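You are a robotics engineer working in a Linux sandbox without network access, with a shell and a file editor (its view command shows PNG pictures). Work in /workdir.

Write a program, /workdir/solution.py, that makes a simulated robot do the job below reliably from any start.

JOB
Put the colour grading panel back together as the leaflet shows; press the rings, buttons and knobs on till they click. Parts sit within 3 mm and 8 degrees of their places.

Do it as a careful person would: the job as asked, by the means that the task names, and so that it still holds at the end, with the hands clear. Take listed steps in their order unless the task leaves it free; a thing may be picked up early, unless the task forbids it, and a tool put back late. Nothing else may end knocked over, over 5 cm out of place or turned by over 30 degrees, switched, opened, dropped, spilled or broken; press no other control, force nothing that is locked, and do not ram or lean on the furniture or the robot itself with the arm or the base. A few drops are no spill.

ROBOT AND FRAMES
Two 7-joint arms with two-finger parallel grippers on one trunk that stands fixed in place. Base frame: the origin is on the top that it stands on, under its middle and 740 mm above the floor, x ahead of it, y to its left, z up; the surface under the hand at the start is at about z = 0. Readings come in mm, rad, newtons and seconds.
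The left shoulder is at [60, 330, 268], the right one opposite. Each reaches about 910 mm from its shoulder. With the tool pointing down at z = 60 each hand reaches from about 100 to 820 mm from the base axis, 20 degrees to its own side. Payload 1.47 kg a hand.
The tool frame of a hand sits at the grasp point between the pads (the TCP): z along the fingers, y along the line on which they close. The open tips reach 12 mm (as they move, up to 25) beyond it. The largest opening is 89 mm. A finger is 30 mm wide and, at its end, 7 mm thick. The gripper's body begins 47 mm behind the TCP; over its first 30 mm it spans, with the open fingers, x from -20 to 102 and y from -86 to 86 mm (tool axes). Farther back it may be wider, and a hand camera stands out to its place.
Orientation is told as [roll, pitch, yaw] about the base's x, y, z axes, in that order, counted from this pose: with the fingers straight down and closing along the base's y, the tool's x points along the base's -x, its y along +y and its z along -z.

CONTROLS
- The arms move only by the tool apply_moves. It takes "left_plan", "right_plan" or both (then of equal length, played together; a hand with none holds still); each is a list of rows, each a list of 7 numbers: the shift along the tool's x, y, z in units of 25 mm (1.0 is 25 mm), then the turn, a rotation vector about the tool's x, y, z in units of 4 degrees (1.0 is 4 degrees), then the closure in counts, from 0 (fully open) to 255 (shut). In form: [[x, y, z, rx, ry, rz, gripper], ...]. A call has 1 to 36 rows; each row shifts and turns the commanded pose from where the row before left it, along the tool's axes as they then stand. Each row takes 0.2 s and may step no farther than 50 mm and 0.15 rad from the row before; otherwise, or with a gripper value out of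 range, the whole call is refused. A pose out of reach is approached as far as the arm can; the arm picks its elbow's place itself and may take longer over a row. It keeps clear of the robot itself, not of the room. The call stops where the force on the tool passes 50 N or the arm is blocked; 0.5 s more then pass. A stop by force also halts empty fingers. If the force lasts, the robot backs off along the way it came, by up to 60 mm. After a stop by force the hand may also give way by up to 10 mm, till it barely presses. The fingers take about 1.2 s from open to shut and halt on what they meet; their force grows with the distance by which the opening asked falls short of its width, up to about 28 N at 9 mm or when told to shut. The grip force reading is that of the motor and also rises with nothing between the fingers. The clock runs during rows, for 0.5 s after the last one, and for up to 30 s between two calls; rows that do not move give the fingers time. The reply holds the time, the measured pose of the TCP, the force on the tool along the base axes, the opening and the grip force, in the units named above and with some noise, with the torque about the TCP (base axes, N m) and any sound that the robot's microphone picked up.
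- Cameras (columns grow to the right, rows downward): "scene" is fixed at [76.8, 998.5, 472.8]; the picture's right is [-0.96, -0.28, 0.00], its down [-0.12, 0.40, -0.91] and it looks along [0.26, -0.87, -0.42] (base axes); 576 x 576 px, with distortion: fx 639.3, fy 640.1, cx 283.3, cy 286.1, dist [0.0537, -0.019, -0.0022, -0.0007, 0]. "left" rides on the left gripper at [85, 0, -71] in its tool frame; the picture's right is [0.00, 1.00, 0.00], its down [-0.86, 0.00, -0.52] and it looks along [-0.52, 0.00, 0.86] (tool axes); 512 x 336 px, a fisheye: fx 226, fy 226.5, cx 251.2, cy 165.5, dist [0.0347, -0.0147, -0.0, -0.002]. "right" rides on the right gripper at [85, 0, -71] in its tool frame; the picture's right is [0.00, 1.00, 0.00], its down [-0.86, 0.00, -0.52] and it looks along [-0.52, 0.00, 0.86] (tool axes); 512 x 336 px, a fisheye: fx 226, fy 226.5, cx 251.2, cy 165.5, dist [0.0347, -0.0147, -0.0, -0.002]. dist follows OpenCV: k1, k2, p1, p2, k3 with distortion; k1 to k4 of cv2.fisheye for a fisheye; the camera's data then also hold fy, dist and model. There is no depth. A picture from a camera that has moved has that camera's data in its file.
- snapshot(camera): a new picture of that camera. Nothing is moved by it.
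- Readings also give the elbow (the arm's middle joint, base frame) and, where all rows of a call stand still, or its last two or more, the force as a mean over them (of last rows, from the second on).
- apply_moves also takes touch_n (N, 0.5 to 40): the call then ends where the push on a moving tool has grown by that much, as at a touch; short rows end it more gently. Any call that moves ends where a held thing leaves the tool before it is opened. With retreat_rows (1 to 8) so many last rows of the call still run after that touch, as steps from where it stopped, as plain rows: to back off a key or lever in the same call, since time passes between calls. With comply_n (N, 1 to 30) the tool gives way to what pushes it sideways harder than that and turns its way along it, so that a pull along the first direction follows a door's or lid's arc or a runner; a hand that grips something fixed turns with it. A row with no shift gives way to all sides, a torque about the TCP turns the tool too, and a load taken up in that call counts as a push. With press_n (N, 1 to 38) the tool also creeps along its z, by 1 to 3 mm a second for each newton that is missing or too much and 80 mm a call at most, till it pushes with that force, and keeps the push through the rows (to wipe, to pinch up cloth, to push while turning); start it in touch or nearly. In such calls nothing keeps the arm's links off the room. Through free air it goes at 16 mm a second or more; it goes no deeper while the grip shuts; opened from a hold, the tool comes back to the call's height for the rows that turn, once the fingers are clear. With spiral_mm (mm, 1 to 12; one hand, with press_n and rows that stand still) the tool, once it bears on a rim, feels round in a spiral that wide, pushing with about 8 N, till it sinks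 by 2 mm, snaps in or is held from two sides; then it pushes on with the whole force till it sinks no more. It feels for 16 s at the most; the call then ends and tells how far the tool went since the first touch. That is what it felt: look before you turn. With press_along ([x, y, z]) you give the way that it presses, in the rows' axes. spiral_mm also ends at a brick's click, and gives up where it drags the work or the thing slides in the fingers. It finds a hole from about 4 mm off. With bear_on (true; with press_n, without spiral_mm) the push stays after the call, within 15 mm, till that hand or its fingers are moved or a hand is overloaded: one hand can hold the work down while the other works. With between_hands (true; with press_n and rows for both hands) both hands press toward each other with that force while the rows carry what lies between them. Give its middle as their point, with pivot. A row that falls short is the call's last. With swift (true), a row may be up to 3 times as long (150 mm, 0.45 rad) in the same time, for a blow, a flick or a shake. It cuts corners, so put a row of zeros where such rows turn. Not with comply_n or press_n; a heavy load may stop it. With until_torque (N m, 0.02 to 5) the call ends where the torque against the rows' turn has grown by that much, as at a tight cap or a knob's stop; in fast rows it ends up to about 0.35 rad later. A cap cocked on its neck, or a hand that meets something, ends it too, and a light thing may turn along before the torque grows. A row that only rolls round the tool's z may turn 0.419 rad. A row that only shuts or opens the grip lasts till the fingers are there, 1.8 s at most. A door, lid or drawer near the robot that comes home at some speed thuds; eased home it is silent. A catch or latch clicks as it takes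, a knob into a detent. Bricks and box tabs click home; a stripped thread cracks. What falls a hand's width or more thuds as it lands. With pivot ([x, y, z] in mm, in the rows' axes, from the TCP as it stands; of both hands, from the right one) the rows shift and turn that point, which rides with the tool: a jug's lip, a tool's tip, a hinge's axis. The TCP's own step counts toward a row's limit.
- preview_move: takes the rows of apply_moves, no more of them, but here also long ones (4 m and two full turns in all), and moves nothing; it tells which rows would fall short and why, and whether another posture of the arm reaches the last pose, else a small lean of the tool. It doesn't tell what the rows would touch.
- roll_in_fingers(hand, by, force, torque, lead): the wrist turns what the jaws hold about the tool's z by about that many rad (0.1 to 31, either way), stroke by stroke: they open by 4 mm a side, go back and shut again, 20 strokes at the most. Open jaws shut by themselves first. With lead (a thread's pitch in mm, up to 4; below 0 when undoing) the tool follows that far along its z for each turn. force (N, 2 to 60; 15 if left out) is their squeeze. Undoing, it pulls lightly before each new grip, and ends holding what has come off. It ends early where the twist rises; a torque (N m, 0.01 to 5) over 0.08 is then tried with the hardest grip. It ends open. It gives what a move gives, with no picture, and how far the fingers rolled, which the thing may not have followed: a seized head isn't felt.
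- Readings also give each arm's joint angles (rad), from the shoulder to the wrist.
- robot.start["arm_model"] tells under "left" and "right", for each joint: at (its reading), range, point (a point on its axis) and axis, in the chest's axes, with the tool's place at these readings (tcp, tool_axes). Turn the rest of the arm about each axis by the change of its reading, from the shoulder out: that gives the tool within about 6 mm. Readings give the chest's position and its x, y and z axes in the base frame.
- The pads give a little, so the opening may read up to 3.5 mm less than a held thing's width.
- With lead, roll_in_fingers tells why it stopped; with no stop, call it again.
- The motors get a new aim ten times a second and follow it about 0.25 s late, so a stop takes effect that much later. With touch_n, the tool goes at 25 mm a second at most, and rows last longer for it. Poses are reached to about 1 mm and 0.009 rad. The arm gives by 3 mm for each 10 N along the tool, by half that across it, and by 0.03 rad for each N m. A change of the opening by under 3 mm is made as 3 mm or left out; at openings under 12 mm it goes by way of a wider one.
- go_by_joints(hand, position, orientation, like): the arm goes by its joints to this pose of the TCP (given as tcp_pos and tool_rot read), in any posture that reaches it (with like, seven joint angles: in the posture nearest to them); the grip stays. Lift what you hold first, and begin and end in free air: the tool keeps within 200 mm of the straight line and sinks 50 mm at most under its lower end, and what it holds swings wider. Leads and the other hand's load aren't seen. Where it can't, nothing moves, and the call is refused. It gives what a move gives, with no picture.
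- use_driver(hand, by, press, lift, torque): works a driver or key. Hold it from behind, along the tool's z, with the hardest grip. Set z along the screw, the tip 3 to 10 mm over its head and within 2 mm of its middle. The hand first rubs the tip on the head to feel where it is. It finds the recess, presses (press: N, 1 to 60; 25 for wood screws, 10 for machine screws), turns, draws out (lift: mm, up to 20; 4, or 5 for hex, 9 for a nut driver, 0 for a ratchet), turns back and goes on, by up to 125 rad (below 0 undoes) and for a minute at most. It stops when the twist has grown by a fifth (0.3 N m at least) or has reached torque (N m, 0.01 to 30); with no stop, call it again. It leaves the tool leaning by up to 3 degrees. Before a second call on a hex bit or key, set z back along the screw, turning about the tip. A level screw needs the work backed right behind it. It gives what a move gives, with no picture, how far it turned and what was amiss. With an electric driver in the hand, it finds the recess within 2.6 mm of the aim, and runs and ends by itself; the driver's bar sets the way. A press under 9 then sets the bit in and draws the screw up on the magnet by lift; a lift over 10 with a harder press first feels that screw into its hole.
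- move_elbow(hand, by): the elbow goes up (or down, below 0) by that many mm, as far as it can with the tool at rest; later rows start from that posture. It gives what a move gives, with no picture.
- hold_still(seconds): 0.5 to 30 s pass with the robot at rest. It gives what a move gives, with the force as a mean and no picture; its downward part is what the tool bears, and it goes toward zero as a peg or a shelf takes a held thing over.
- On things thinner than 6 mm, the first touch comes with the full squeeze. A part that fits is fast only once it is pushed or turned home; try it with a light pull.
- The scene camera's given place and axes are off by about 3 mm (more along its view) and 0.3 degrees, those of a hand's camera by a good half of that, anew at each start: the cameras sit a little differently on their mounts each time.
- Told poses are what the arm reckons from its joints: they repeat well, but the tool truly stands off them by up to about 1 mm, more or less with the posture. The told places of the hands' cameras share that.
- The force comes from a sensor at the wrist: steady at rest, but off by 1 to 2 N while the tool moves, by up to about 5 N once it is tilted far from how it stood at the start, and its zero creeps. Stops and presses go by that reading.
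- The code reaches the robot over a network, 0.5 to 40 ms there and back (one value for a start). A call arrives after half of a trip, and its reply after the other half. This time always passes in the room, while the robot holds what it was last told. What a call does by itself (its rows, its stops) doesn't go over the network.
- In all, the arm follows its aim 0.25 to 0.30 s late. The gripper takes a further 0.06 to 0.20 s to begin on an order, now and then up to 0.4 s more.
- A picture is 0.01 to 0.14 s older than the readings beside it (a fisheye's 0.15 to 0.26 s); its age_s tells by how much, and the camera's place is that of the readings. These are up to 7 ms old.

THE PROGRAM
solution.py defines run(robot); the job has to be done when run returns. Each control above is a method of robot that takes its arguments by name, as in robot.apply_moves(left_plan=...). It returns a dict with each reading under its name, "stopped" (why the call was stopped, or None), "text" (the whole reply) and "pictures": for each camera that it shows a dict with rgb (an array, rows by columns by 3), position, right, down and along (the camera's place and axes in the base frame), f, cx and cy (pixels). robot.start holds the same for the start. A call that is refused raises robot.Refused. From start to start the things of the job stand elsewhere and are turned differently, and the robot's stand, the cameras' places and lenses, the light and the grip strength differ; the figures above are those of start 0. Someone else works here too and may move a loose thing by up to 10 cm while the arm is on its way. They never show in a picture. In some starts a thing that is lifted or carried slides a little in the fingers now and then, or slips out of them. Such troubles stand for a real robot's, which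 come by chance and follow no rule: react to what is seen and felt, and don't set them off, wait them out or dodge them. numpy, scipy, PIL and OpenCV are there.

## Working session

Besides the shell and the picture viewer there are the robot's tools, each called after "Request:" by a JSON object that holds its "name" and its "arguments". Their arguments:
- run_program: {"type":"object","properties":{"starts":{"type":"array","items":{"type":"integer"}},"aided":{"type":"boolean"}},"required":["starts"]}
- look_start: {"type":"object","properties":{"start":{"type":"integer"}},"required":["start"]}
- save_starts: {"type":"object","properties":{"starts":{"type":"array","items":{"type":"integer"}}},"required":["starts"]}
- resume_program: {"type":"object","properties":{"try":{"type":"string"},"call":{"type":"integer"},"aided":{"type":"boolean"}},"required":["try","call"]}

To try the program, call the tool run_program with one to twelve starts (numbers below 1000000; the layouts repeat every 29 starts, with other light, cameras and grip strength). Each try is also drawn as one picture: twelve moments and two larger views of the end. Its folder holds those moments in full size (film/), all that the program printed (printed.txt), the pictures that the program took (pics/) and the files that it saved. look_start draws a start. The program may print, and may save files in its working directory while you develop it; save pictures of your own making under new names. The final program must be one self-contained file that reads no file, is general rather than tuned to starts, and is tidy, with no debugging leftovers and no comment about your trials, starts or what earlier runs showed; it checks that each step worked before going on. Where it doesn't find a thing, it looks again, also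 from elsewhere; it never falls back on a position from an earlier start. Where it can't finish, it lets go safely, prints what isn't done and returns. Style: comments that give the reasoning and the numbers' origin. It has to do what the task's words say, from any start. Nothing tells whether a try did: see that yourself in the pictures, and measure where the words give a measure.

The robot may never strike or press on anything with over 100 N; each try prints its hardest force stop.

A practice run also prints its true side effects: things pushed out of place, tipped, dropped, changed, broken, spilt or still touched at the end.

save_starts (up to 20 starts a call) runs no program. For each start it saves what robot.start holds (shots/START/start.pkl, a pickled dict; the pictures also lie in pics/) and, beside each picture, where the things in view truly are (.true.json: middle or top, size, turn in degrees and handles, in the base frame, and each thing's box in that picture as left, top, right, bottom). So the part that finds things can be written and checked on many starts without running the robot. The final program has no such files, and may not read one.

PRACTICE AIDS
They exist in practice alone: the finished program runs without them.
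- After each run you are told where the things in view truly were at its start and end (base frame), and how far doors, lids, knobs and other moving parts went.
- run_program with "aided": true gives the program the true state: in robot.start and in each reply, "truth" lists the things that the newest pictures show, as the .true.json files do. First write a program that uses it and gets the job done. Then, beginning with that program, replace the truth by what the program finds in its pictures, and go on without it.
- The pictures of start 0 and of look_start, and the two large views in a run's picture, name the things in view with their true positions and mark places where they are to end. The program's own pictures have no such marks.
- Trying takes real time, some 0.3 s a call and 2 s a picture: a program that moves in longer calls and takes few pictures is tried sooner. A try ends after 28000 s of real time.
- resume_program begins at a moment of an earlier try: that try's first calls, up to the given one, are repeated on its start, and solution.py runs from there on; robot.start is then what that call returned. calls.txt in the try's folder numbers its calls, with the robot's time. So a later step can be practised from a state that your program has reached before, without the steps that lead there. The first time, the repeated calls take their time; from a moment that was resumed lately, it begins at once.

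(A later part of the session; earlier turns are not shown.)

Request:
{"name": "run_program", "arguments": {"starts": [118,119,120,121,122,123,124,125,126,127,128,129]}}

```text
start 118: the program ran to its end; ended at 668 s after 443 calls; force stops 0; side effects: none; picture: runs/038_start118/film.png
truly, at the start (base frame, mm): grading panel middle [340.0, 0.0, 33.0], turned -90.0 degrees; teal trackball middle [360.0, 335.0, 33.0], turned -90.0 degrees; white trackball middle [445.0, 245.0, 33.0], turned -90.0 degrees; orange trackball middle [223.0, 222.0, 32.0], turned -21.0 degrees; trackball ring middle [270.0, 335.0, 17.0], turned -90.0 degrees; trackball ring middle [360.0, 245.0, 17.0], turned -90.0 degrees; trackball ring middle [462.0, 345.0, 17.0], turned -73.0 degrees; silver panel knob middle [447.0, -372.0, 19.0], turned -163.0 degrees; silver panel knob middle [483.0, -263.0, 19.0], turned 33.0 degrees; red panel knob middle [357.0, -232.0, 19.0], turned -164.0 degrees; green panel knob middle [231.0, -356.0, 19.0], turned 88.0 degrees; blue panel knob middle [491.0, -330.0, 19.0], turned 127.0 degrees; silver panel knob middle [402.0, -343.0, 19.0], turned 79.0 degrees; white panel button middle [184.0, -427.0, 11.0], turned -106.0 degrees; yellow panel button middle [245.0, -223.0, 16.0], turned -118.0 degrees; red panel button middle [305.0, -454.0, 6.0], turned -147.0 degrees
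truly, at the end (base frame, mm): grading panel middle [339.0, -1.0, 33.0], turned -91.0 degrees; teal trackball middle [294.0, 115.0, 42.0], turned -132.0 degrees; white trackball middle [293.0, 0.0, 42.0], turned -130.0 degrees; orange trackball middle [292.0, -116.0, 42.0], turned 50.0 degrees; trackball ring middle [293.0, -1.0, 51.0], turned -170.0 degrees; trackball ring middle [294.0, 114.0, 51.0], turned -129.0 degrees; trackball ring middle [292.0, -116.0, 51.0], turned -133.0 degrees; silver panel knob middle [412.0, 82.0, 53.0], turned -84.0 degrees; silver panel knob middle [412.0, 138.0, 53.0], turned -147.0 degrees; red panel knob middle [411.0, 26.0, 53.0], turned -125.0 degrees; green panel knob middle [411.0, -30.0, 53.0], turned 157.0 degrees; blue panel knob middle [410.0, -86.0, 53.0], turned -174.0 degrees; silver panel knob middle [410.0, -142.0, 53.0], turned 137.0 degrees; white panel button middle [360.0, -114.0, 51.0], turned -1.0 degrees; yellow panel button middle [361.0, 54.0, 51.0], turned -91.0 degrees; red panel button middle [361.0, -2.0, 51.0], turned -91.0 degrees
The panel is put together.

start 119: the program ran to its end; ended at 714 s after 463 calls; force stops 0; side effects: none; picture: runs/038_start119/film.png
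truly, at the start (base frame, mm): grading panel middle [403.0, 89.0, 33.0], turned 101.0 degrees; teal trackball middle [360.0, 435.0, 33.0], turned -90.0 degrees; white trackball middle [445.0, 345.0, 33.0], turned -90.0 degrees; orange trackball middle [63.0, 234.0, 22.0], turned 178.0 degrees; trackball ring middle [284.0, 428.0, 17.0], turned -49.0 degrees; trackball ring middle [360.0, 345.0, 17.0], turned -90.0 degrees; trackball ring middle [435.0, 445.0, 17.0], turned 102.0 degrees; silver panel knob middle [435.0, -187.0, 19.0], turned 167.0 degrees; silver panel knob middle [492.0, -311.0, 19.0], turned -38.0 degrees; red panel knob middle [416.0, -291.0, 19.0], turned 35.0 degrees; green panel knob middle [248.0, -287.0, 19.0], turned -14.0 degrees; blue panel knob middle [410.0, -135.0, 19.0], turned 150.0 degrees; silver panel knob middle [473.0, -247.0, 19.0], turned 2.0 degrees; white panel button middle [218.0, -209.0, 16.0], turned 138.0 degrees; yellow panel button middle [193.0, -268.0, 16.0], turned 8.0 degrees; red panel button middle [308.0, -309.0, 16.0], turned -29.0 degrees
truly, at the end (base frame, mm): grading panel middle [402.0, 87.0, 33.0], turned 101.0 degrees; teal trackball middle [470.0, -17.0, 42.0], turned -138.0 degrees; white trackball middle [447.0, 95.0, 42.0], turned -127.0 degrees; orange trackball middle [425.0, 208.0, 42.0], turned 153.0 degrees; trackball ring middle [469.0, -17.0, 51.0], turned -127.0 degrees; trackball ring middle [425.0, 208.0, 51.0], turned -129.0 degrees; trackball ring middle [447.0, 95.0, 51.0], turned 41.0 degrees; silver panel knob middle [347.0, -10.0, 53.0], turned -175.0 degrees; silver panel knob middle [358.0, -65.0, 53.0], turned 2.0 degrees; red panel knob middle [337.0, 45.0, 53.0], turned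 115.0 degrees; green panel knob middle [326.0, 100.0, 53.0], turned 40.0 degrees; blue panel knob middle [315.0, 155.0, 53.0], turned -149.0 degrees; silver panel knob middle [304.0, 210.0, 53.0], turned -18.0 degrees; white panel button middle [402.0, -28.0, 51.0], turned 101.0 degrees; yellow panel button middle [391.0, 27.0, 51.0], turned 102.0 degrees; red panel button middle [380.0, 82.0, 51.0], turned 12.0 degrees
The panel is put together.

start 120: the program ran to its end; ended at 769 s after 509 calls; force stops 0; side effects: none; picture: runs/038_start120/film.png
truly, at the start (base frame, mm): grading panel middle [360.0, 139.0, 33.0], turned -87.0 degrees; teal trackball middle [360.0, 485.0, 33.0], turned -90.0 degrees; white trackball middle [445.0, 395.0, 33.0], turned -90.0 degrees; orange trackball middle [275.0, 395.0, 33.0], turned -90.0 degrees; trackball ring middle [198.0, 290.0, 17.0], turned -44.0 degrees; trackball ring middle [360.0, 395.0, 17.0], turned -90.0 degrees; trackball ring middle [450.0, 485.0, 17.0], turned -90.0 degrees; silver panel knob middle [395.0, -191.0, 19.0], turned -161.0 degrees; silver panel knob middle [376.0, -92.0, 19.0], turned -98.0 degrees; red panel knob middle [418.0, -296.0, 10.0], turned 3.0 degrees; green panel knob middle [285.0, -133.0, 19.0], turned -116.0 degrees; blue panel knob middle [463.0, -279.0, 10.0], turned 180.0 degrees; silver panel knob middle [471.0, -104.0, 19.0], turned -26.0 degrees; white panel button middle [81.0, -161.0, 6.0], turned 61.0 degrees; yellow panel button middle [184.0, -74.0, 13.0], turned 56.0 degrees; red panel button middle [296.0, -188.0, 16.0], turned 39.0 degrees
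truly, at the end (base frame, mm): grading panel middle [359.0, 139.0, 33.0], turned -88.0 degrees; teal trackball middle [309.0, 252.0, 42.0], turned -151.0 degrees; white trackball middle [314.0, 136.0, 42.0], turned -90.0 degrees; orange trackball middle [318.0, 22.0, 42.0], turned -70.0 degrees; trackball ring middle [309.0, 252.0, 51.0], turned -129.0 degrees; trackball ring middle [313.0, 137.0, 51.0], turned -150.0 degrees; trackball ring middle [317.0, 22.0, 51.0], turned -150.0 degrees; silver panel knob middle [428.0, 225.0, 53.0], turned -20.0 degrees; silver panel knob middle [436.0, 1.0, 53.0], turned -77.0 degrees; red panel knob middle [430.0, 169.0, 53.0], turned -69.0 degrees; green panel knob middle [432.0, 113.0, 53.0], turned -76.0 degrees; blue panel knob middle [434.0, 57.0, 53.0], turned 109.0 degrees; silver panel knob middle [426.0, 281.0, 53.0], turned -44.0 degrees; white panel button middle [385.0, 27.0, 51.0], turned 92.0 degrees; yellow panel button middle [379.0, 195.0, 51.0], turned 2.0 degrees; red panel button middle [381.0, 139.0, 51.0], turned 92.0 degrees
The panel is put together.

start 121: the program ran to its end; ended at 676 s after 443 calls; force stops 0; side effects: none; picture: runs/038_start121/film.png
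truly, at the start (base frame, mm): grading panel middle [339.0, 40.0, 33.0], turned -15.0 degrees; teal trackball middle [360.0, 335.0, 33.0], turned -90.0 degrees; white trackball middle [445.0, 245.0, 33.0], turned -90.0 degrees; orange trackball middle [275.0, 245.0, 33.0], turned -90.0 degrees; trackball ring middle [270.0, 335.0, 17.0], turned -90.0 degrees; trackball ring middle [360.0, 245.0, 17.0], turned -90.0 degrees; trackball ring middle [450.0, 335.0, 17.0], turned -90.0 degrees; silver panel knob middle [473.0, -324.0, 19.0], turned -20.0 degrees; silver panel knob middle [341.0, -336.0, 19.0], turned 117.0 degrees; red panel knob middle [348.0, -294.0, 19.0], turned -140.0 degrees; green panel knob middle [276.0, -349.0, 19.0], turned -168.0 degrees; blue panel knob middle [501.0, -248.0, 19.0], turned 146.0 degrees; silver panel knob middle [437.0, -387.0, 19.0], turned 11.0 degrees; white panel button middle [223.0, -330.0, 16.0], turned 175.0 degrees; yellow panel button middle [116.0, -451.0, 6.0], turned -83.0 degrees; red panel button middle [237.0, -258.0, 16.0], turned 15.0 degrees
truly, at the end (base frame, mm): grading panel middle [337.0, 37.0, 33.0], turned -14.0 degrees; teal trackball middle [214.0, 21.0, 42.0], turned -136.0 degrees; white trackball middle [326.0, -7.0, 42.0], turned -108.0 degrees; orange trackball middle [437.0, -36.0, 42.0], turned 51.0 degrees; trackball ring middle [215.0, 22.0, 51.0], turned -150.0 degrees; trackball ring middle [326.0, -7.0, 51.0], turned -110.0 degrees; trackball ring middle [437.0, -36.0, 51.0], turned -131.0 degrees; silver panel knob middle [220.0, 142.0, 53.0], turned -20.0 degrees; silver panel knob middle [491.0, 72.0, 53.0], turned 114.0 degrees; red panel knob middle [328.0, 114.0, 53.0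], turned -140.0 degrees; green panel knob middle [382.0, 100.0, 53.0], turned -128.0 degrees; blue panel knob middle [437.0, 86.0, 53.0], turned 166.0 degrees; silver panel knob middle [274.0, 128.0, 53.0], turned 91.0 degrees; white panel button middle [234.0, 87.0, 51.0], turned 166.0 degrees; yellow panel button middle [289.0, 73.0, 51.0], turned -14.0 degrees; red panel button middle [343.0, 59.0, 51.0], turned -15.0 degrees
The panel is put together.

start 122: the program ran to its end; ended at 696 s after 460 calls; force stops 0; side effects: none; picture: runs/038_start122/film.png
truly, at the start (base frame, mm): grading panel middle [340.0, 100.0, 33.0], turned -90.0 degrees; teal trackball middle [360.0, 435.0, 33.0], turned -90.0 degrees; white trackball middle [445.0, 345.0, 33.0], turned -90.0 degrees; orange trackball middle [191.0, 173.0, 32.0], turned -28.0 degrees; trackball ring middle [270.0, 435.0, 17.0], turned -90.0 degrees; trackball ring middle [360.0, 345.0, 17.0], turned -90.0 degrees; trackball ring middle [450.0, 435.0, 17.0], turned -90.0 degrees; silver panel knob middle [398.0, -152.0, 19.0], turned -17.0 degrees; silver panel knob middle [545.0, -234.0, 10.0], turned 90.0 degrees; red panel knob middle [480.0, -262.0, 19.0], turned 114.0 degrees; green panel knob middle [200.0, -160.0, 19.0], turned 2.0 degrees; blue panel knob middle [507.0, -142.0, 19.0], turned 51.0 degrees; silver panel knob middle [471.0, -199.0, 19.0], turned -20.0 degrees; white panel button middle [267.0, -162.0, 16.0], turned 175.0 degrees; yellow panel button middle [303.0, -123.0, 16.0], turned -8.0 degrees; red panel button middle [236.0, -294.0, 16.0], turned 132.0 degrees
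truly, at the end (base frame, mm): grading panel middle [340.0, 99.0, 33.0], turned -90.0 degrees; teal trackball middle [294.0, 214.0, 42.0], turned -130.0 degrees; white trackball middle [294.0, 100.0, 42.0], turned -131.0 degrees; orange trackball middle [293.0, -16.0, 42.0], turned 75.0 degrees; trackball ring middle [293.0, -16.0, 51.0], turned -91.0 degrees; trackball ring middle [294.0, 214.0, 51.0], turned -130.0 degrees; trackball ring middle [294.0, 99.0, 51.0], turned -111.0 degrees; silver panel knob middle [412.0, 183.0, 53.0], turned 23.0 degrees; silver panel knob middle [411.0, -41.0, 53.0], turned -106.0 degrees; red panel knob middle [412.0, 127.0, 53.0], turned 173.0 degrees; green panel knob middle [412.0, 71.0, 53.0], turned 22.0 degrees; blue panel knob middle [411.0, 15.0, 53.0], turned 90.0 degrees; silver panel knob middle [412.0, 239.0, 53.0], turned 141.0 degrees; white panel button middle [362.0, 211.0, 51.0], turned 180.0 degrees; yellow panel button middle [362.0, 155.0, 51.0], turned 0.0 degrees; red panel button middle [362.0, 99.0, 51.0], turned 90.0 degrees
The panel is put together.

start 123: the program ran to its end; ended at 774 s after 507 calls; force stops 0; side effects: none; picture: runs/038_start123/film.png
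truly, at the start (base frame, mm): grading panel middle [340.0, 50.0, 33.0], turned -90.0 degrees; teal trackball middle [192.0, 191.0, 32.0], turned -79.0 degrees; white trackball middle [445.0, 295.0, 33.0], turned -90.0 degrees; orange trackball middle [275.0, 295.0, 33.0], turned -90.0 degrees; trackball ring middle [311.0, 381.0, 17.0], turned -84.0 degrees; trackball ring middle [360.0, 295.0, 17.0], turned -90.0 degrees; trackball ring middle [450.0, 385.0, 17.0], turned -90.0 degrees; silver panel knob middle [542.0, -254.0, 13.0], turned 170.0 degrees; silver panel knob middle [360.0, -187.0, 19.0], turned -136.0 degrees; red panel knob middle [489.0, -395.0, 10.0], turned -177.0 degrees; green panel knob middle [256.0, -266.0, 19.0], turned -124.0 degrees; blue panel knob middle [399.0, -397.0, 10.0], turned -179.0 degrees; silver panel knob middle [407.0, -202.0, 19.0], turned -46.0 degrees; white panel button middle [298.0, -151.0, 16.0], turned -143.0 degrees; yellow panel button middle [201.0, -266.0, 16.0], turned 88.0 degrees; red panel button middle [286.0, -362.0, 16.0], turned 50.0 degrees
truly, at the end (base frame, mm): grading panel middle [339.0, 48.0, 33.0], turned -90.0 degrees; teal trackball middle [295.0, 164.0, 42.0], turned -99.0 degrees; white trackball middle [293.0, 49.0, 42.0], turned -149.0 degrees; orange trackball middle [292.0, -67.0, 42.0], turned -14.0 degrees; trackball ring middle [293.0, 48.0, 51.0], turned -64.0 degrees; trackball ring middle [294.0, 163.0, 51.0], turned -110.0 degrees; trackball ring middle [293.0, -67.0, 51.0], turned -150.0 degrees; silver panel knob middle [410.0, -92.0, 53.0], turned 29.0 degrees; silver panel knob middle [412.0, 132.0, 53.0], turned -76.0 degrees; red panel knob middle [412.0, 76.0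, 53.0], turned 11.0 degrees; green panel knob middle [411.0, 20.0, 53.0], turned -84.0 degrees; blue panel knob middle [411.0, -36.0, 53.0], turned 136.0 degrees; silver panel knob middle [412.0, 188.0, 53.0], turned 154.0 degrees; white panel button middle [362.0, 160.0, 51.0], turned -89.0 degrees; yellow panel button middle [362.0, 104.0, 51.0], turned 0.0 degrees; red panel button middle [361.0, 48.0, 51.0], turned 90.0 degrees
The panel is put together.

start 124: the program ran to its end; ended at 771 s after 516 calls; force stops 0; side effects: none; picture: runs/038_start124/film.png
truly, at the start (base frame, mm): grading panel middle [340.0, 100.0, 33.0], turned -90.0 degrees; teal trackball middle [360.0, 435.0, 33.0], turned -90.0 degrees; white trackball middle [445.0, 345.0, 33.0], turned -90.0 degrees; orange trackball middle [275.0, 345.0, 33.0], turned -90.0 degrees; trackball ring middle [270.0, 435.0, 17.0], turned -90.0 degrees; trackball ring middle [360.0, 345.0, 17.0], turned -90.0 degrees; trackball ring middle [450.0, 435.0, 17.0], turned -90.0 degrees; silver panel knob middle [424.0, -131.0, 19.0], turned 55.0 degrees; silver panel knob middle [350.0, -150.0, 19.0], turned -155.0 degrees; red panel knob middle [365.0, -277.0, 19.0], turned 88.0 degrees; green panel knob middle [204.0, -282.0, 19.0], turned -130.0 degrees; blue panel knob middle [495.0, -241.0, 19.0], turned 175.0 degrees; silver panel knob middle [463.0, -317.0, 19.0], turned -36.0 degrees; white panel button middle [183.0, -209.0, 12.0], turned 60.0 degrees; yellow panel button middle [234.0, -196.0, 16.0], turned 23.0 degrees; red panel button middle [235.0, -344.0, 6.0], turned -88.0 degrees
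truly, at the end (base frame, mm): grading panel middle [339.0, 98.0, 33.0], turned -90.0 degrees; teal trackball middle [294.0, 214.0, 42.0], turned -130.0 degrees; white trackball middle [293.0, 98.0, 42.0], turned -131.0 degrees; orange trackball middle [291.0, -16.0, 42.0], turned -32.0 degrees; trackball ring middle [293.0, 99.0, 51.0], turned -31.0 degrees; trackball ring middle [294.0, 214.0, 51.0], turned -152.0 degrees; trackball ring middle [292.0, -16.0, 51.0], turned -150.0 degrees; silver panel knob middle [412.0, 182.0, 53.0], turned 95.0 degrees; silver panel knob middle [412.0, 238.0, 53.0], turned 4.0 degrees; red panel knob middle [411.0, 126.0, 53.0], turned 148.0 degrees; green panel knob middle [411.0, 70.0, 53.0], turned -87.0 degrees; blue panel knob middle [410.0, 14.0, 53.0], turned -146.0 degrees; silver panel knob middle [410.0, -42.0, 53.0], turned 24.0 degrees; white panel button middle [360.0, -14.0, 51.0], turned 0.0 degrees; yellow panel button middle [361.0, 154.0, 51.0], turned 90.0 degrees; red panel button middle [361.0, 98.0, 51.0], turned -180.0 degrees
The panel is put together.

start 125: the program ran to its end; ended at 669 s after 457 calls; force stops 0; side effects: none; picture: runs/038_start125/film.png
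truly, at the start (base frame, mm): grading panel middle [359.0, 152.0, 33.0], turned 97.0 degrees; teal trackball middle [234.0, 484.0, 32.0], turned 56.0 degrees; white trackball middle [396.0, 392.0, 33.0], turned -91.0 degrees; orange trackball middle [171.0, 252.0, 32.0], turned 63.0 degrees; trackball ring middle [126.0, 168.0, 14.0], turned -90.0 degrees; trackball ring middle [311.0, 393.0, 17.0], turned -91.0 degrees; trackball ring middle [403.0, 482.0, 17.0], turned -91.0 degrees; silver panel knob middle [440.0, -175.0, 19.0], turned -90.0 degrees; silver panel knob middle [377.0, -140.0, 19.0], turned -84.0 degrees; red panel knob middle [284.0, -214.0, 19.0], turned -92.0 degrees; green panel knob middle [162.0, -205.0, 19.0], turned 166.0 degrees; blue panel knob middle [392.0, -262.0, 19.0], turned -112.0 degrees; silver panel knob middle [314.0, -151.0, 19.0], turned 23.0 degrees; white panel button middle [158.0, -98.0, 16.0], turned 164.0 degrees; yellow panel button middle [234.0, -146.0, 16.0], turned -40.0 degrees; red panel button middle [136.0, -54.0, 16.0], turned -79.0 degrees
truly, at the end (base frame, mm): grading panel middle [358.0, 150.0, 33.0], turned 97.0 degrees; teal trackball middle [418.0, 41.0, 42.0], turned -45.0 degrees; white trackball middle [404.0, 155.0, 42.0], turned -134.0 degrees; orange trackball middle [391.0, 270.0, 42.0], turned 0.0 degrees; trackball ring middle [390.0, 269.0, 51.0], turned -145.0 degrees; trackball ring middle [418.0, 41.0, 51.0], turned 168.0 degrees; trackball ring middle [404.0, 155.0, 51.0], turned -151.0 degrees; silver panel knob middle [297.0, 58.0, 53.0], turned -51.0 degrees; silver panel knob middle [304.0, 2.0, 53.0], turned -22.0 degrees; red panel knob middle [290.0, 113.0, 53.0], turned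 -31.0 degrees; green panel knob middle [284.0, 169.0, 53.0], turned 140.0 degrees; blue panel knob middle [277.0, 224.0, 53.0], turned -32.0 degrees; silver panel knob middle [270.0, 280.0, 53.0], turned 4.0 degrees; white panel button middle [323.0, 258.0, 51.0], turned -173.0 degrees; yellow panel button middle [343.0, 91.0, 51.0], turned -83.0 degrees; red panel button middle [337.0, 147.0, 51.0], turned -83.0 degrees
The panel is put together.

start 126: the program ran to its end; ended at 711 s after 474 calls; force stops 0; side effects: none; picture: runs/038_start126/film.png
truly, at the start (base frame, mm): grading panel middle [411.0, 196.0, 33.0], turned 83.0 degrees; teal trackball middle [360.0, 535.0, 33.0], turned -90.0 degrees; white trackball middle [445.0, 445.0, 33.0], turned -90.0 degrees; orange trackball middle [197.0, 426.0, 32.0], turned -34.0 degrees; trackball ring middle [222.0, 323.0, 17.0], turned -146.0 degrees; trackball ring middle [360.0, 445.0, 17.0], turned -90.0 degrees; trackball ring middle [450.0, 535.0, 17.0], turned -90.0 degrees; silver panel knob middle [442.0, -38.0, 19.0], turned 3.0 degrees; silver panel knob middle [415.0, -81.0, 19.0], turned 163.0 degrees; red panel knob middle [514.0, -48.0, 19.0], turned -152.0 degrees; green panel knob middle [172.0, -140.0, 10.0], turned -89.0 degrees; blue panel knob middle [337.0, -119.0, 19.0], turned 6.0 degrees; silver panel knob middle [509.0, -115.0, 19.0], turned 100.0 degrees; white panel button middle [199.0, -23.0, 16.0], turned 103.0 degrees; yellow panel button middle [183.0, -73.0, 12.0], turned -151.0 degrees; red panel button middle [303.0, -206.0, 16.0], turned -138.0 degrees
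truly, at the end (base frame, mm): grading panel middle [410.0, 195.0, 33.0], turned 84.0 degrees; teal trackball middle [443.0, 77.0, 42.0], turned 150.0 degrees; white trackball middle [455.0, 191.0, 42.0], turned -107.0 degrees; orange trackball middle [468.0, 305.0, 42.0], turned -119.0 degrees; trackball ring middle [456.0, 190.0, 51.0], turned 134.0 degrees; trackball ring middle [468.0, 305.0, 51.0], turned -152.0 degrees; trackball ring middle [443.0, 76.0, 51.0], turned -170.0 degrees; silver panel knob middle [323.0, 64.0, 53.0], turned 23.0 degrees; silver panel knob middle [354.0, 342.0, 53.0], turned -116.0 degrees; red panel knob middle [335.0, 175.0, 53.0], turned -132.0 degrees; green panel knob middle [341.0, 231.0, 53.0], turned -9.0 degrees; blue panel knob middle [347.0, 287.0, 53.0], turned 67.0 degrees; silver panel knob middle [329.0, 120.0, 53.0], turned 117.0 degrees; white panel button middle [376.0, 86.0, 51.0], turned 84.0 degrees; yellow panel button middle [382.0, 142.0, 51.0], turned 84.0 degrees; red panel button middle [388.0, 198.0, 51.0], turned -95.0 degrees
The panel is put together.

start 127: the program ran to its end; ended at 730 s after 455 calls; force stops 0; side effects: none; picture: runs/038_start127/film.png
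truly, at the start (base frame, mm): grading panel middle [335.0, 133.0, 32.0], turned 0.0 degrees; teal trackball middle [360.0, 435.0, 33.0], turned -90.0 degrees; white trackball middle [445.0, 345.0, 33.0], turned -90.0 degrees; orange trackball middle [246.0, 312.0, 32.0], turned 1.0 degrees; trackball ring middle [270.0, 435.0, 17.0], turned -90.0 degrees; trackball ring middle [360.0, 345.0, 17.0], turned -90.0 degrees; trackball ring middle [450.0, 435.0, 17.0], turned -90.0 degrees; silver panel knob middle [378.0, -345.0, 10.0], turned -2.0 degrees; silver panel knob middle [494.0, -187.0, 19.0], turned -53.0 degrees; red panel knob middle [437.0, -306.0, 19.0], turned 66.0 degrees; green panel knob middle [166.0, -233.0, 9.0], turned 168.0 degrees; blue panel knob middle [516.0, -134.0, 19.0], turned -46.0 degrees; silver panel knob middle [341.0, -313.0, 19.0], turned -20.0 degrees; white panel button middle [275.0, -302.0, 16.0], turned 28.0 degrees; yellow panel button middle [117.0, -136.0, 6.0], turned -175.0 degrees; red panel button middle [162.0, -128.0, 6.0], turned -36.0 degrees
truly, at the end (base frame, mm): grading panel middle [332.0, 127.0, 32.0], turned 1.0 degrees; teal trackball middle [217.0, 79.0, 40.0], turned 19.0 degrees; white trackball middle [332.0, 81.0, 41.0], turned -142.0 degrees; orange trackball middle [447.0, 82.0, 42.0], turned 13.0 degrees; trackball ring middle [447.0, 82.0, 51.0], turned -150.0 degrees; trackball ring middle [332.0, 81.0, 50.0], turned -128.0 degrees; trackball ring middle [217.0, 79.0, 49.0], turned -130.0 degrees; silver panel knob middle [471.0, 201.0, 53.0], turned 118.0 degrees; silver panel knob middle [191.0, 197.0, 51.0], turned -133.0 degrees; red panel knob middle [303.0, 199.0, 52.0], turned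 86.0 degrees; green panel knob middle [359.0, 199.0, 52.0], turned 162.0 degrees; blue panel knob middle [415.0, 200.0, 53.0], turned -26.0 degrees; silver panel knob middle [247.0, 198.0, 51.0], turned 0.0 degrees; white panel button middle [443.0, 150.0, 50.0], turned -179.0 degrees; yellow panel button middle [275.0, 148.0, 49.0], turned 90.0 degrees; red panel button middle [331.0, 149.0, 50.0], turned -90.0 degrees
The panel is put together.

start 128: the program ran to its end; ended at 777 s after 515 calls; force stops 0; side effects: none; picture: runs/038_start128/film.png
truly, at the start (base frame, mm): grading panel middle [353.0, 86.0, 33.0], turned -87.0 degrees; teal trackball middle [360.0, 435.0, 33.0], turned -90.0 degrees; white trackball middle [445.0, 345.0, 33.0], turned -90.0 degrees; orange trackball middle [190.0, 230.0, 32.0], turned -2.0 degrees; trackball ring middle [281.0, 447.0, 17.0], turned 49.0 degrees; trackball ring middle [360.0, 345.0, 17.0], turned -90.0 degrees; trackball ring middle [450.0, 435.0, 17.0], turned -90.0 degrees; silver panel knob middle [527.0, -235.0, 19.0], turned -18.0 degrees; silver panel knob middle [373.0, -120.0, 19.0], turned 38.0 degrees; red panel knob middle [395.0, -174.0, 19.0], turned 56.0 degrees; green panel knob middle [307.0, -283.0, 19.0], turned -33.0 degrees; blue panel knob middle [378.0, -262.0, 19.0], turned 44.0 degrees; silver panel knob middle [512.0, -298.0, 19.0], turned -28.0 degrees; white panel button middle [250.0, -307.0, 16.0], turned 127.0 degrees; yellow panel button middle [281.0, -143.0, 16.0], turned 38.0 degrees; red panel button middle [199.0, -269.0, 16.0], turned 72.0 degrees
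truly, at the end (base frame, mm): grading panel middle [352.0, 85.0, 33.0], turned -87.0 degrees; teal trackball middle [301.0, 198.0, 42.0], turned -154.0 degrees; white trackball middle [307.0, 83.0, 42.0], turned -70.0 degrees; orange trackball middle [312.0, -32.0, 42.0], turned 38.0 degrees; trackball ring middle [312.0, -32.0, 51.0], turned 109.0 degrees; trackball ring middle [301.0, 197.0, 51.0], turned -127.0 degrees; trackball ring middle [306.0, 83.0, 51.0], turned -150.0 degrees; silver panel knob middle [431.0, -52.0, 53.0], turned 41.0 degrees; silver panel knob middle [420.0, 172.0, 53.0], turned -20.0 degrees; red panel knob middle [423.0, 116.0, 53.0], turned 95.0 degrees; green panel knob middle [426.0, 60.0, 53.0], turned 27.0 degrees; blue panel knob middle [428.0, 4.0, 53.0], turned 83.0 degrees; silver panel knob middle [418.0, 228.0, 53.0], turned 172.0 degrees; white panel button middle [380.0, -26.0, 51.0], turned -177.0 degrees; yellow panel button middle [372.0, 142.0, 51.0], turned 2.0 degrees; red panel button middle [374.0, 86.0, 51.0], turned 93.0 degrees
silver ring: the silver ring has slipped out of the fingers
silver knob: the silver knob has slipped out of the fingers
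The panel is put together.

start 129: the program ran to its end; ended at 712 s after 476 calls; force stops 0; side effects: none; picture: runs/038_start129/film.png
truly, at the start (base frame, mm): grading panel middle [340.0, 100.0, 33.0], turned -90.0 degrees; teal trackball middle [360.0, 435.0, 33.0], turned -90.0 degrees; white trackball middle [445.0, 345.0, 33.0], turned -90.0 degrees; orange trackball middle [275.0, 345.0, 33.0], turned -90.0 degrees; trackball ring middle [270.0, 435.0, 17.0], turned -90.0 degrees; trackball ring middle [360.0, 345.0, 17.0], turned -90.0 degrees; trackball ring middle [453.0, 423.0, 17.0], turned -176.0 degrees; silver panel knob middle [505.0, -309.0, 19.0], turned -9.0 degrees; silver panel knob middle [423.0, -193.0, 19.0], turned -168.0 degrees; red panel knob middle [477.0, -250.0, 19.0], turned 84.0 degrees; green panel knob middle [274.0, -231.0, 19.0], turned -33.0 degrees; blue panel knob middle [505.0, -167.0, 19.0], turned -156.0 degrees; silver panel knob middle [370.0, -261.0, 19.0], turned 57.0 degrees; white panel button middle [184.0, -293.0, 13.0], turned 127.0 degrees; yellow panel button middle [224.0, -305.0, 16.0], turned -177.0 degrees; red panel button middle [138.0, -230.0, 6.0], turned 161.0 degrees
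truly, at the end (base frame, mm): grading panel middle [339.0, 96.0, 33.0], turned -91.0 degrees; teal trackball middle [294.0, 211.0, 42.0], turned -150.0 degrees; white trackball middle [293.0, 96.0, 42.0], turned -129.0 degrees; orange trackball middle [291.0, -19.0, 42.0], turned -43.0 degrees; trackball ring middle [291.0, -18.0, 51.0], turned -91.0 degrees; trackball ring middle [294.0, 212.0, 51.0], turned -130.0 degrees; trackball ring middle [293.0, 97.0, 51.0], turned 164.0 degrees; silver panel knob middle [412.0, 179.0, 53.0], turned 50.0 degrees; silver panel knob middle [409.0, -45.0, 53.0], turned -107.0 degrees; red panel knob middle [411.0, 123.0, 53.0], turned 144.0 degrees; green panel knob middle [410.0, 67.0, 53.0], turned 7.0 degrees; blue panel knob middle [410.0, 11.0, 53.0], turned -116.0 degrees; silver panel knob middle [412.0, 235.0, 53.0], turned -145.0 degrees; white panel button middle [359.0, -16.0, 51.0], turned 89.0 degrees; yellow panel button middle [361.0, 152.0, 51.0], turned 89.0 degrees; red panel button middle [361.0, 96.0, 51.0], turned 90.0 degrees
white button: the white button wasn't between the fingers
The panel is put together.
```

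```bash
cd /workdir && python3 x/ends.py 038 && md5sum solution.py x/final_v2.py && head -12 runs/038_start128/calls.txt | cut -c1-200; grep -il -E "thud" runs/03[78]_start*/* 2>/dev/null | head; ls runs/038_start128
```

```text
c01cdd0058a994126c54f563f7bcd494  solution.py
c01cdd0058a994126c54f563f7bcd494  x/final_v2.py
1 6.2 s apply_moves
2 11.3 s apply_moves
3 11.4 s snapshot
4 13.7 s apply_moves
5 13.7 s snapshot
6 16.6 s apply_moves
7 16.7 s snapshot
8 19.6 s apply_moves
9 19.7 s snapshot
10 22.6 s apply_moves
11 25.4 s apply_moves
12 25.4 s snapshot
calls.txt
film
film.png
pics
printed.txt
solution.py
```

View /workdir/v/a.png

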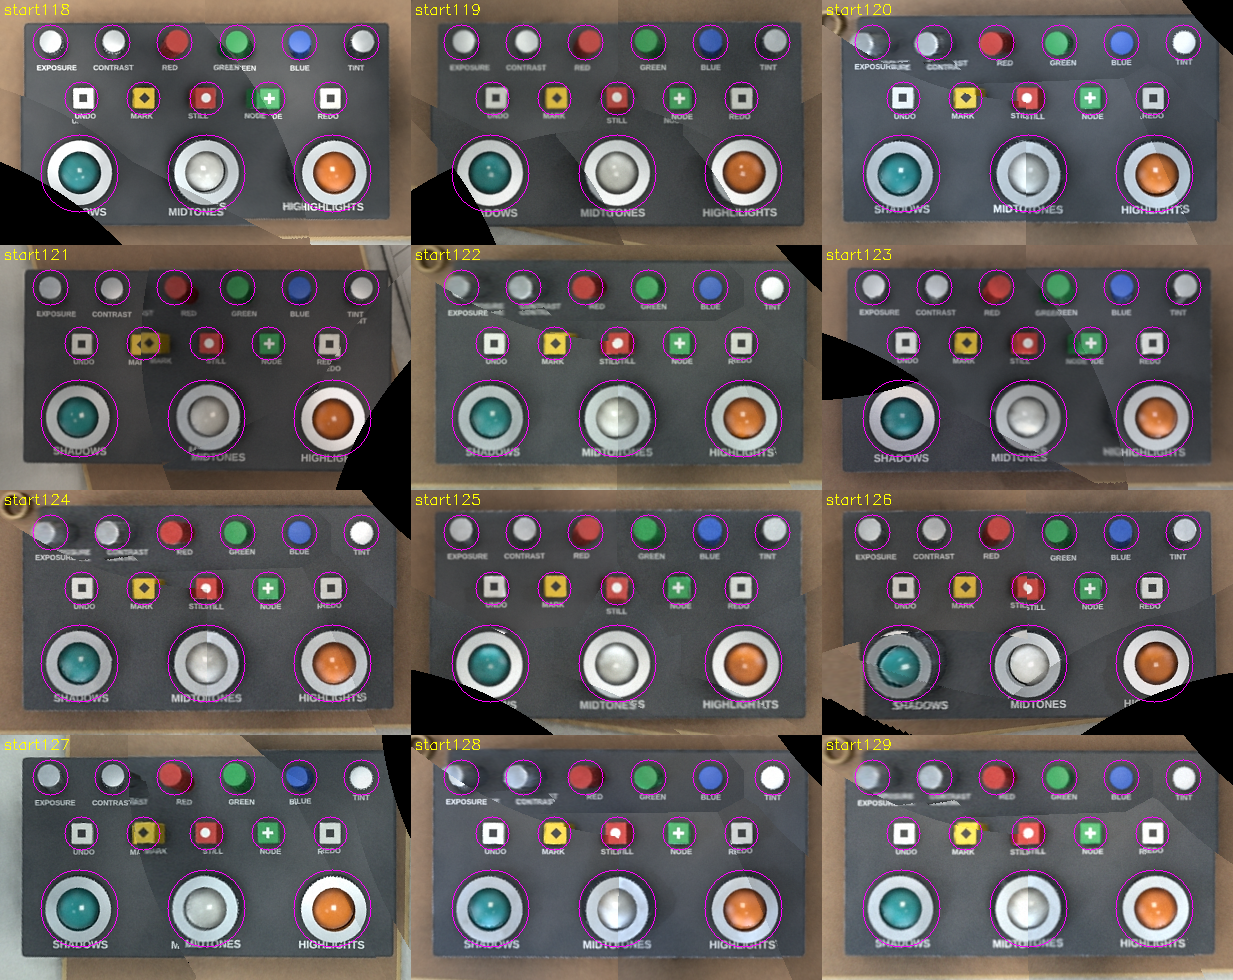

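Request:
{"name": "run_program", "arguments": {"starts": [130,131,132,133,134]}}

```text
start 130: the program ran to its end; ended at 750 s after 480 calls; force stops 0; side effects: none; picture: runs/039_start130/film.png
truly, at the start (base frame, mm): grading panel middle [340.0, 0.0, 33.0], turned -90.0 degrees; teal trackball middle [208.0, 229.0, 32.0], turned -142.0 degrees; white trackball middle [445.0, 245.0, 33.0], turned -90.0 degrees; orange trackball middle [275.0, 245.0, 33.0], turned -90.0 degrees; trackball ring middle [286.0, 324.0, 17.0], turned -162.0 degrees; trackball ring middle [360.0, 245.0, 17.0], turned -90.0 degrees; trackball ring middle [404.0, 351.0, 17.0], turned 86.0 degrees; silver panel knob middle [393.0, -257.0, 19.0], turned 103.0 degrees; silver panel knob middle [357.0, -402.0, 19.0], turned -22.0 degrees; red panel knob middle [506.0, -242.0, 19.0], turned 110.0 degrees; green panel knob middle [175.0, -402.0, 9.0], turned 2.0 degrees; blue panel knob middle [331.0, -234.0, 19.0], turned -150.0 degrees; silver panel knob middle [460.0, -357.0, 19.0], turned -66.0 degrees; white panel button middle [296.0, -328.0, 16.0], turned -167.0 degrees; yellow panel button middle [154.0, -462.0, 6.0], turned 17.0 degrees; red panel button middle [219.0, -382.0, 16.0], turned 111.0 degrees
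truly, at the end (base frame, mm): grading panel middle [337.0, -1.0, 33.0], turned -91.0 degrees; teal trackball middle [293.0, 115.0, 42.0], turned -121.0 degrees; white trackball middle [292.0, 1.0, 42.0], turned -130.0 degrees; orange trackball middle [290.0, -114.0, 42.0], turned 18.0 degrees; trackball ring middle [289.0, -115.0, 51.0], turned 117.0 degrees; trackball ring middle [293.0, 115.0, 51.0], turned 178.0 degrees; trackball ring middle [291.0, 0.0, 51.0], turned 46.0 degrees; silver panel knob middle [410.0, 82.0, 53.0], turned 144.0 degrees; silver panel knob middle [407.0, -142.0, 53.0], turned 58.0 degrees; red panel knob middle [409.0, 26.0, 53.0], turned 150.0 degrees; green panel knob middle [409.0, -30.0, 53.0], turned 102.0 degrees; blue panel knob middle [408.0, -86.0, 53.0], turned -110.0 degrees; silver panel knob middle [411.0, 138.0, 53.0], turned 114.0 degrees; white panel button middle [361.0, 111.0, 51.0], turned -91.0 degrees; yellow panel button middle [360.0, 55.0, 51.0], turned 89.0 degrees; red panel button middle [359.0, -1.0, 51.0], turned 89.0 degrees
The panel is put together.

start 131: the program ran to its end; ended at 764 s after 488 calls; force stops 0; side effects: none; picture: runs/039_start131/film.png
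truly, at the start (base frame, mm): grading panel middle [340.0, 200.0, 33.0], turned -90.0 degrees; teal trackball middle [360.0, 535.0, 33.0], turned -90.0 degrees; white trackball middle [445.0, 445.0, 33.0], turned -90.0 degrees; orange trackball middle [275.0, 445.0, 33.0], turned -90.0 degrees; trackball ring middle [270.0, 535.0, 17.0], turned -90.0 degrees; trackball ring middle [360.0, 445.0, 17.0], turned -90.0 degrees; trackball ring middle [459.0, 549.0, 17.0], turned -42.0 degrees; silver panel knob middle [517.0, -120.0, 19.0], turned 16.0 degrees; silver panel knob middle [474.0, -176.0, 19.0], turned 174.0 degrees; red panel knob middle [505.0, -70.0, 19.0], turned -100.0 degrees; green panel knob middle [252.0, -83.0, 19.0], turned 117.0 degrees; blue panel knob middle [373.0, -178.0, 19.0], turned -102.0 degrees; silver panel knob middle [444.0, -129.0, 19.0], turned 49.0 degrees; white panel button middle [316.0, -239.0, 10.0], turned -154.0 degrees; yellow panel button middle [66.0, -149.0, 6.0], turned -89.0 degrees; red panel button middle [239.0, -121.0, 16.0], turned -86.0 degrees
truly, at the end (base frame, mm): grading panel middle [339.0, 200.0, 33.0], turned -90.0 degrees; teal trackball middle [294.0, 315.0, 42.0], turned -129.0 degrees; white trackball middle [294.0, 199.0, 42.0], turned -131.0 degrees; orange trackball middle [294.0, 84.0, 42.0], turned -28.0 degrees; trackball ring middle [293.0, 200.0, 51.0], turned 170.0 degrees; trackball ring middle [293.0, 315.0, 51.0], turned -150.0 degrees; trackball ring middle [294.0, 85.0, 51.0], turned -61.0 degrees; silver panel knob middle [411.0, 340.0, 53.0], turned -70.0 degrees; silver panel knob middle [412.0, 60.0, 53.0], turned -128.0 degrees; red panel knob middle [411.0, 228.0, 53.0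], turned 39.0 degrees; green panel knob middle [411.0, 172.0, 53.0], turned 131.0 degrees; blue panel knob middle [412.0, 116.0, 53.0], turned -81.0 degrees; silver panel knob middle [411.0, 284.0, 53.0], turned 48.0 degrees; white panel button middle [362.0, 88.0, 51.0], turned -90.0 degrees; yellow panel button middle [361.0, 256.0, 51.0], turned 90.0 degrees; red panel button middle [361.0, 200.0, 51.0], turned -180.0 degrees
white button: the white button wasn't between the fingers
The panel is put together.

start 132: the program ran to its end; ended at 909 s after 580 calls; force stops 0; side effects: none; picture: runs/039_start132/film.png
truly, at the start (base frame, mm): grading panel middle [290.0, 100.0, 33.0], turned -90.0 degrees; teal trackball middle [310.0, 435.0, 33.0], turned -90.0 degrees; white trackball middle [395.0, 345.0, 33.0], turned -90.0 degrees; orange trackball middle [209.0, 315.0, 32.0], turned 90.0 degrees; trackball ring middle [220.0, 435.0, 17.0], turned -90.0 degrees; trackball ring middle [310.0, 345.0, 17.0], turned -90.0 degrees; trackball ring middle [400.0, 435.0, 17.0], turned -90.0 degrees; silver panel knob middle [373.0, -319.0, 19.0], turned 150.0 degrees; silver panel knob middle [440.0, -283.0, 19.0], turned -106.0 degrees; red panel knob middle [424.0, -165.0, 19.0], turned -161.0 degrees; green panel knob middle [164.0, -341.0, 9.0], turned -69.0 degrees; blue panel knob middle [299.0, -285.0, 19.0], turned -36.0 degrees; silver panel knob middle [279.0, -152.0, 19.0], turned 141.0 degrees; white panel button middle [223.0, -200.0, 16.0], turned -74.0 degrees; yellow panel button middle [238.0, -280.0, 16.0], turned 114.0 degrees; red panel button middle [155.0, -208.0, 16.0], turned -103.0 degrees
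truly, at the end (base frame, mm): grading panel middle [290.0, 99.0, 33.0], turned -90.0 degrees; teal trackball middle [243.0, 214.0, 42.0], turned 170.0 degrees; white trackball middle [244.0, 98.0, 42.0], turned -130.0 degrees; orange trackball middle [243.0, -16.0, 42.0], turned 175.0 degrees; trackball ring middle [243.0, -16.0, 51.0], turned -127.0 degrees; trackball ring middle [244.0, 214.0, 51.0], turned -170.0 degrees; trackball ring middle [244.0, 99.0, 51.0], turned -110.0 degrees; silver panel knob middle [361.0, -42.0, 53.0], turned -129.0 degrees; silver panel knob middle [362.0, 182.0, 53.0], turned -46.0 degrees; red panel knob middle [362.0, 126.0, 53.0], turned -121.0 degrees; green panel knob middle [361.0, 70.0, 53.0], turned 45.0 degrees; blue panel knob middle [361.0, 14.0, 53.0], turned 4.0 degrees; silver panel knob middle [362.0, 238.0, 53.0], turned -38.0 degrees; white panel button middle [312.0, 210.0, 51.0], turned 180.0 degrees; yellow panel button middle [312.0, 154.0, 51.0], turned 90.0 degrees; red panel button middle [312.0, 98.0, 51.0], turned 180.0 degrees
red button: the red button has slipped out of the fingers
white button: the right hand finds no way there
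The panel is put together.

start 133: the program ran to its end; ended at 694 s after 485 calls; force stops 0; side effects: none; picture: runs/039_start133/film.png
truly, at the start (base frame, mm): grading panel middle [340.0, 100.0, 33.0], turned -90.0 degrees; teal trackball middle [360.0, 435.0, 33.0], turned -90.0 degrees; white trackball middle [445.0, 345.0, 33.0], turned -90.0 degrees; orange trackball middle [275.0, 345.0, 33.0], turned -90.0 degrees; trackball ring middle [270.0, 435.0, 17.0], turned -90.0 degrees; trackball ring middle [360.0, 345.0, 17.0], turned -90.0 degrees; trackball ring middle [443.0, 448.0, 17.0], turned 29.0 degrees; silver panel knob middle [466.0, -121.0, 19.0], turned 72.0 degrees; silver panel knob middle [337.0, -344.0, 10.0], turned -4.0 degrees; red panel knob middle [387.0, -275.0, 19.0], turned -91.0 degrees; green panel knob middle [165.0, -118.0, 10.0], turned 91.0 degrees; blue panel knob middle [499.0, -272.0, 19.0], turned 74.0 degrees; silver panel knob middle [508.0, -171.0, 19.0], turned -47.0 degrees; white panel button middle [242.0, -304.0, 16.0], turned -29.0 degrees; yellow panel button middle [305.0, -206.0, 16.0], turned -94.0 degrees; red panel button middle [265.0, -171.0, 16.0], turned 108.0 degrees
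truly, at the end (base frame, mm): grading panel middle [339.0, 100.0, 33.0], turned -90.0 degrees; teal trackball middle [294.0, 215.0, 42.0], turned -130.0 degrees; white trackball middle [293.0, 100.0, 42.0], turned -127.0 degrees; orange trackball middle [294.0, -15.0, 42.0], turned -26.0 degrees; trackball ring middle [293.0, 100.0, 51.0], turned -30.0 degrees; trackball ring middle [294.0, 215.0, 51.0], turned -151.0 degrees; trackball ring middle [293.0, -15.0, 51.0], turned -33.0 degrees; silver panel knob middle [412.0, 183.0, 53.0], turned 111.0 degrees; silver panel knob middle [411.0, -41.0, 53.0], turned -73.0 degrees; red panel knob middle [412.0, 127.0, 53.0], turned -32.0 degrees; green panel knob middle [411.0, 71.0, 53.0], turned 22.0 degrees; blue panel knob middle [411.0, 15.0, 53.0], turned 114.0 degrees; silver panel knob middle [412.0, 239.0, 53.0], turned 113.0 degrees; white panel button middle [362.0, 211.0, 51.0], turned 0.0 degrees; yellow panel button middle [362.0, 155.0, 51.0], turned -90.0 degrees; red panel button middle [361.0, 99.0, 51.0], turned 90.0 degrees
The panel is put together.

start 134: the program ran to its end; ended at 707 s after 487 calls; force stops 0; side effects: none; picture: runs/039_start134/film.png
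truly, at the start (base frame, mm): grading panel middle [340.0, 100.0, 33.0], turned -90.0 degrees; teal trackball middle [360.0, 435.0, 33.0], turned -90.0 degrees; white trackball middle [445.0, 345.0, 33.0], turned -90.0 degrees; orange trackball middle [237.0, 324.0, 32.0], turned -40.0 degrees; trackball ring middle [270.0, 435.0, 17.0], turned -90.0 degrees; trackball ring middle [360.0, 345.0, 17.0], turned -90.0 degrees; trackball ring middle [183.0, 232.0, 15.0], turned -104.0 degrees; silver panel knob middle [480.0, -154.0, 19.0], turned -152.0 degrees; silver panel knob middle [522.0, -223.0, 19.0], turned -57.0 degrees; red panel knob middle [527.0, -139.0, 19.0], turned -133.0 degrees; green panel knob middle [270.0, -351.0, 9.0], turned 60.0 degrees; blue panel knob middle [446.0, -233.0, 19.0], turned 99.0 degrees; silver panel knob middle [368.0, -231.0, 19.0], turned -43.0 degrees; white panel button middle [185.0, -330.0, 10.0], turned 158.0 degrees; yellow panel button middle [219.0, -274.0, 16.0], turned -171.0 degrees; red panel button middle [136.0, -199.0, 6.0], turned -126.0 degrees
truly, at the end (base frame, mm): grading panel middle [337.0, 102.0, 33.0], turned -91.0 degrees; teal trackball middle [293.0, 217.0, 42.0], turned -130.0 degrees; white trackball middle [290.0, 102.0, 42.0], turned -154.0 degrees; orange trackball middle [288.0, -12.0, 42.0], turned -19.0 degrees; trackball ring middle [288.0, -12.0, 51.0], turned -30.0 degrees; trackball ring middle [294.0, 218.0, 51.0], turned -110.0 degrees; trackball ring middle [291.0, 103.0, 51.0], turned -141.0 degrees; silver panel knob middle [412.0, 240.0, 53.0], turned 8.0 degrees; silver panel knob middle [406.0, -40.0, 53.0], turned 3.0 degrees; red panel knob middle [410.0, 128.0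, 53.0], turned -74.0 degrees; green panel knob middle [408.0, 72.0, 53.0], turned 119.0 degrees; blue panel knob middle [407.0, 16.0, 53.0], turned 139.0 degrees; silver panel knob middle [411.0, 184.0, 53.0], turned -4.0 degrees; white panel button middle [356.0, -11.0, 51.0], turned 178.0 degrees; yellow panel button middle [360.0, 157.0, 51.0], turned 89.0 degrees; red panel button middle [359.0, 101.0, 51.0], turned -91.0 degrees
The panel is put together.
```

```bash
cd /workdir && python3 x/ends.py 039 && cmp solution.py runs/039_start134/solution.py && echo same
for p in "slipped out" "wasn't between" "no longer where" "no way" ; do echo "$p: $(cat runs/03[789]_start*/printed.txt | grep -c "$p") in $(grep -l "$p" runs/03[789]_start*/printed.txt | wc -l) tries"; done; cat runs/03[789]_start*/printed.txt | grep -v -E "slipped out|wasn't between|no longer where|no way" | sort | uniq -c
```

```text
same
slipped out: 9 in 5 tries
wasn't between: 4 in 4 tries
no longer where: 3 in 2 tries
no way: 1 in 1 tries
     29 The panel is put together.
```

View /workdir/v/a.png

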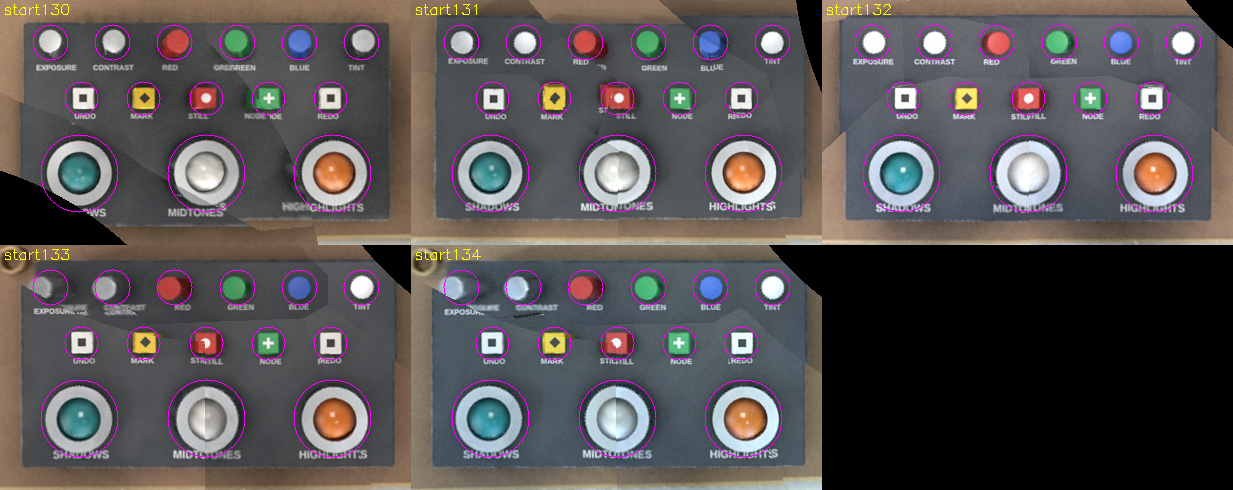

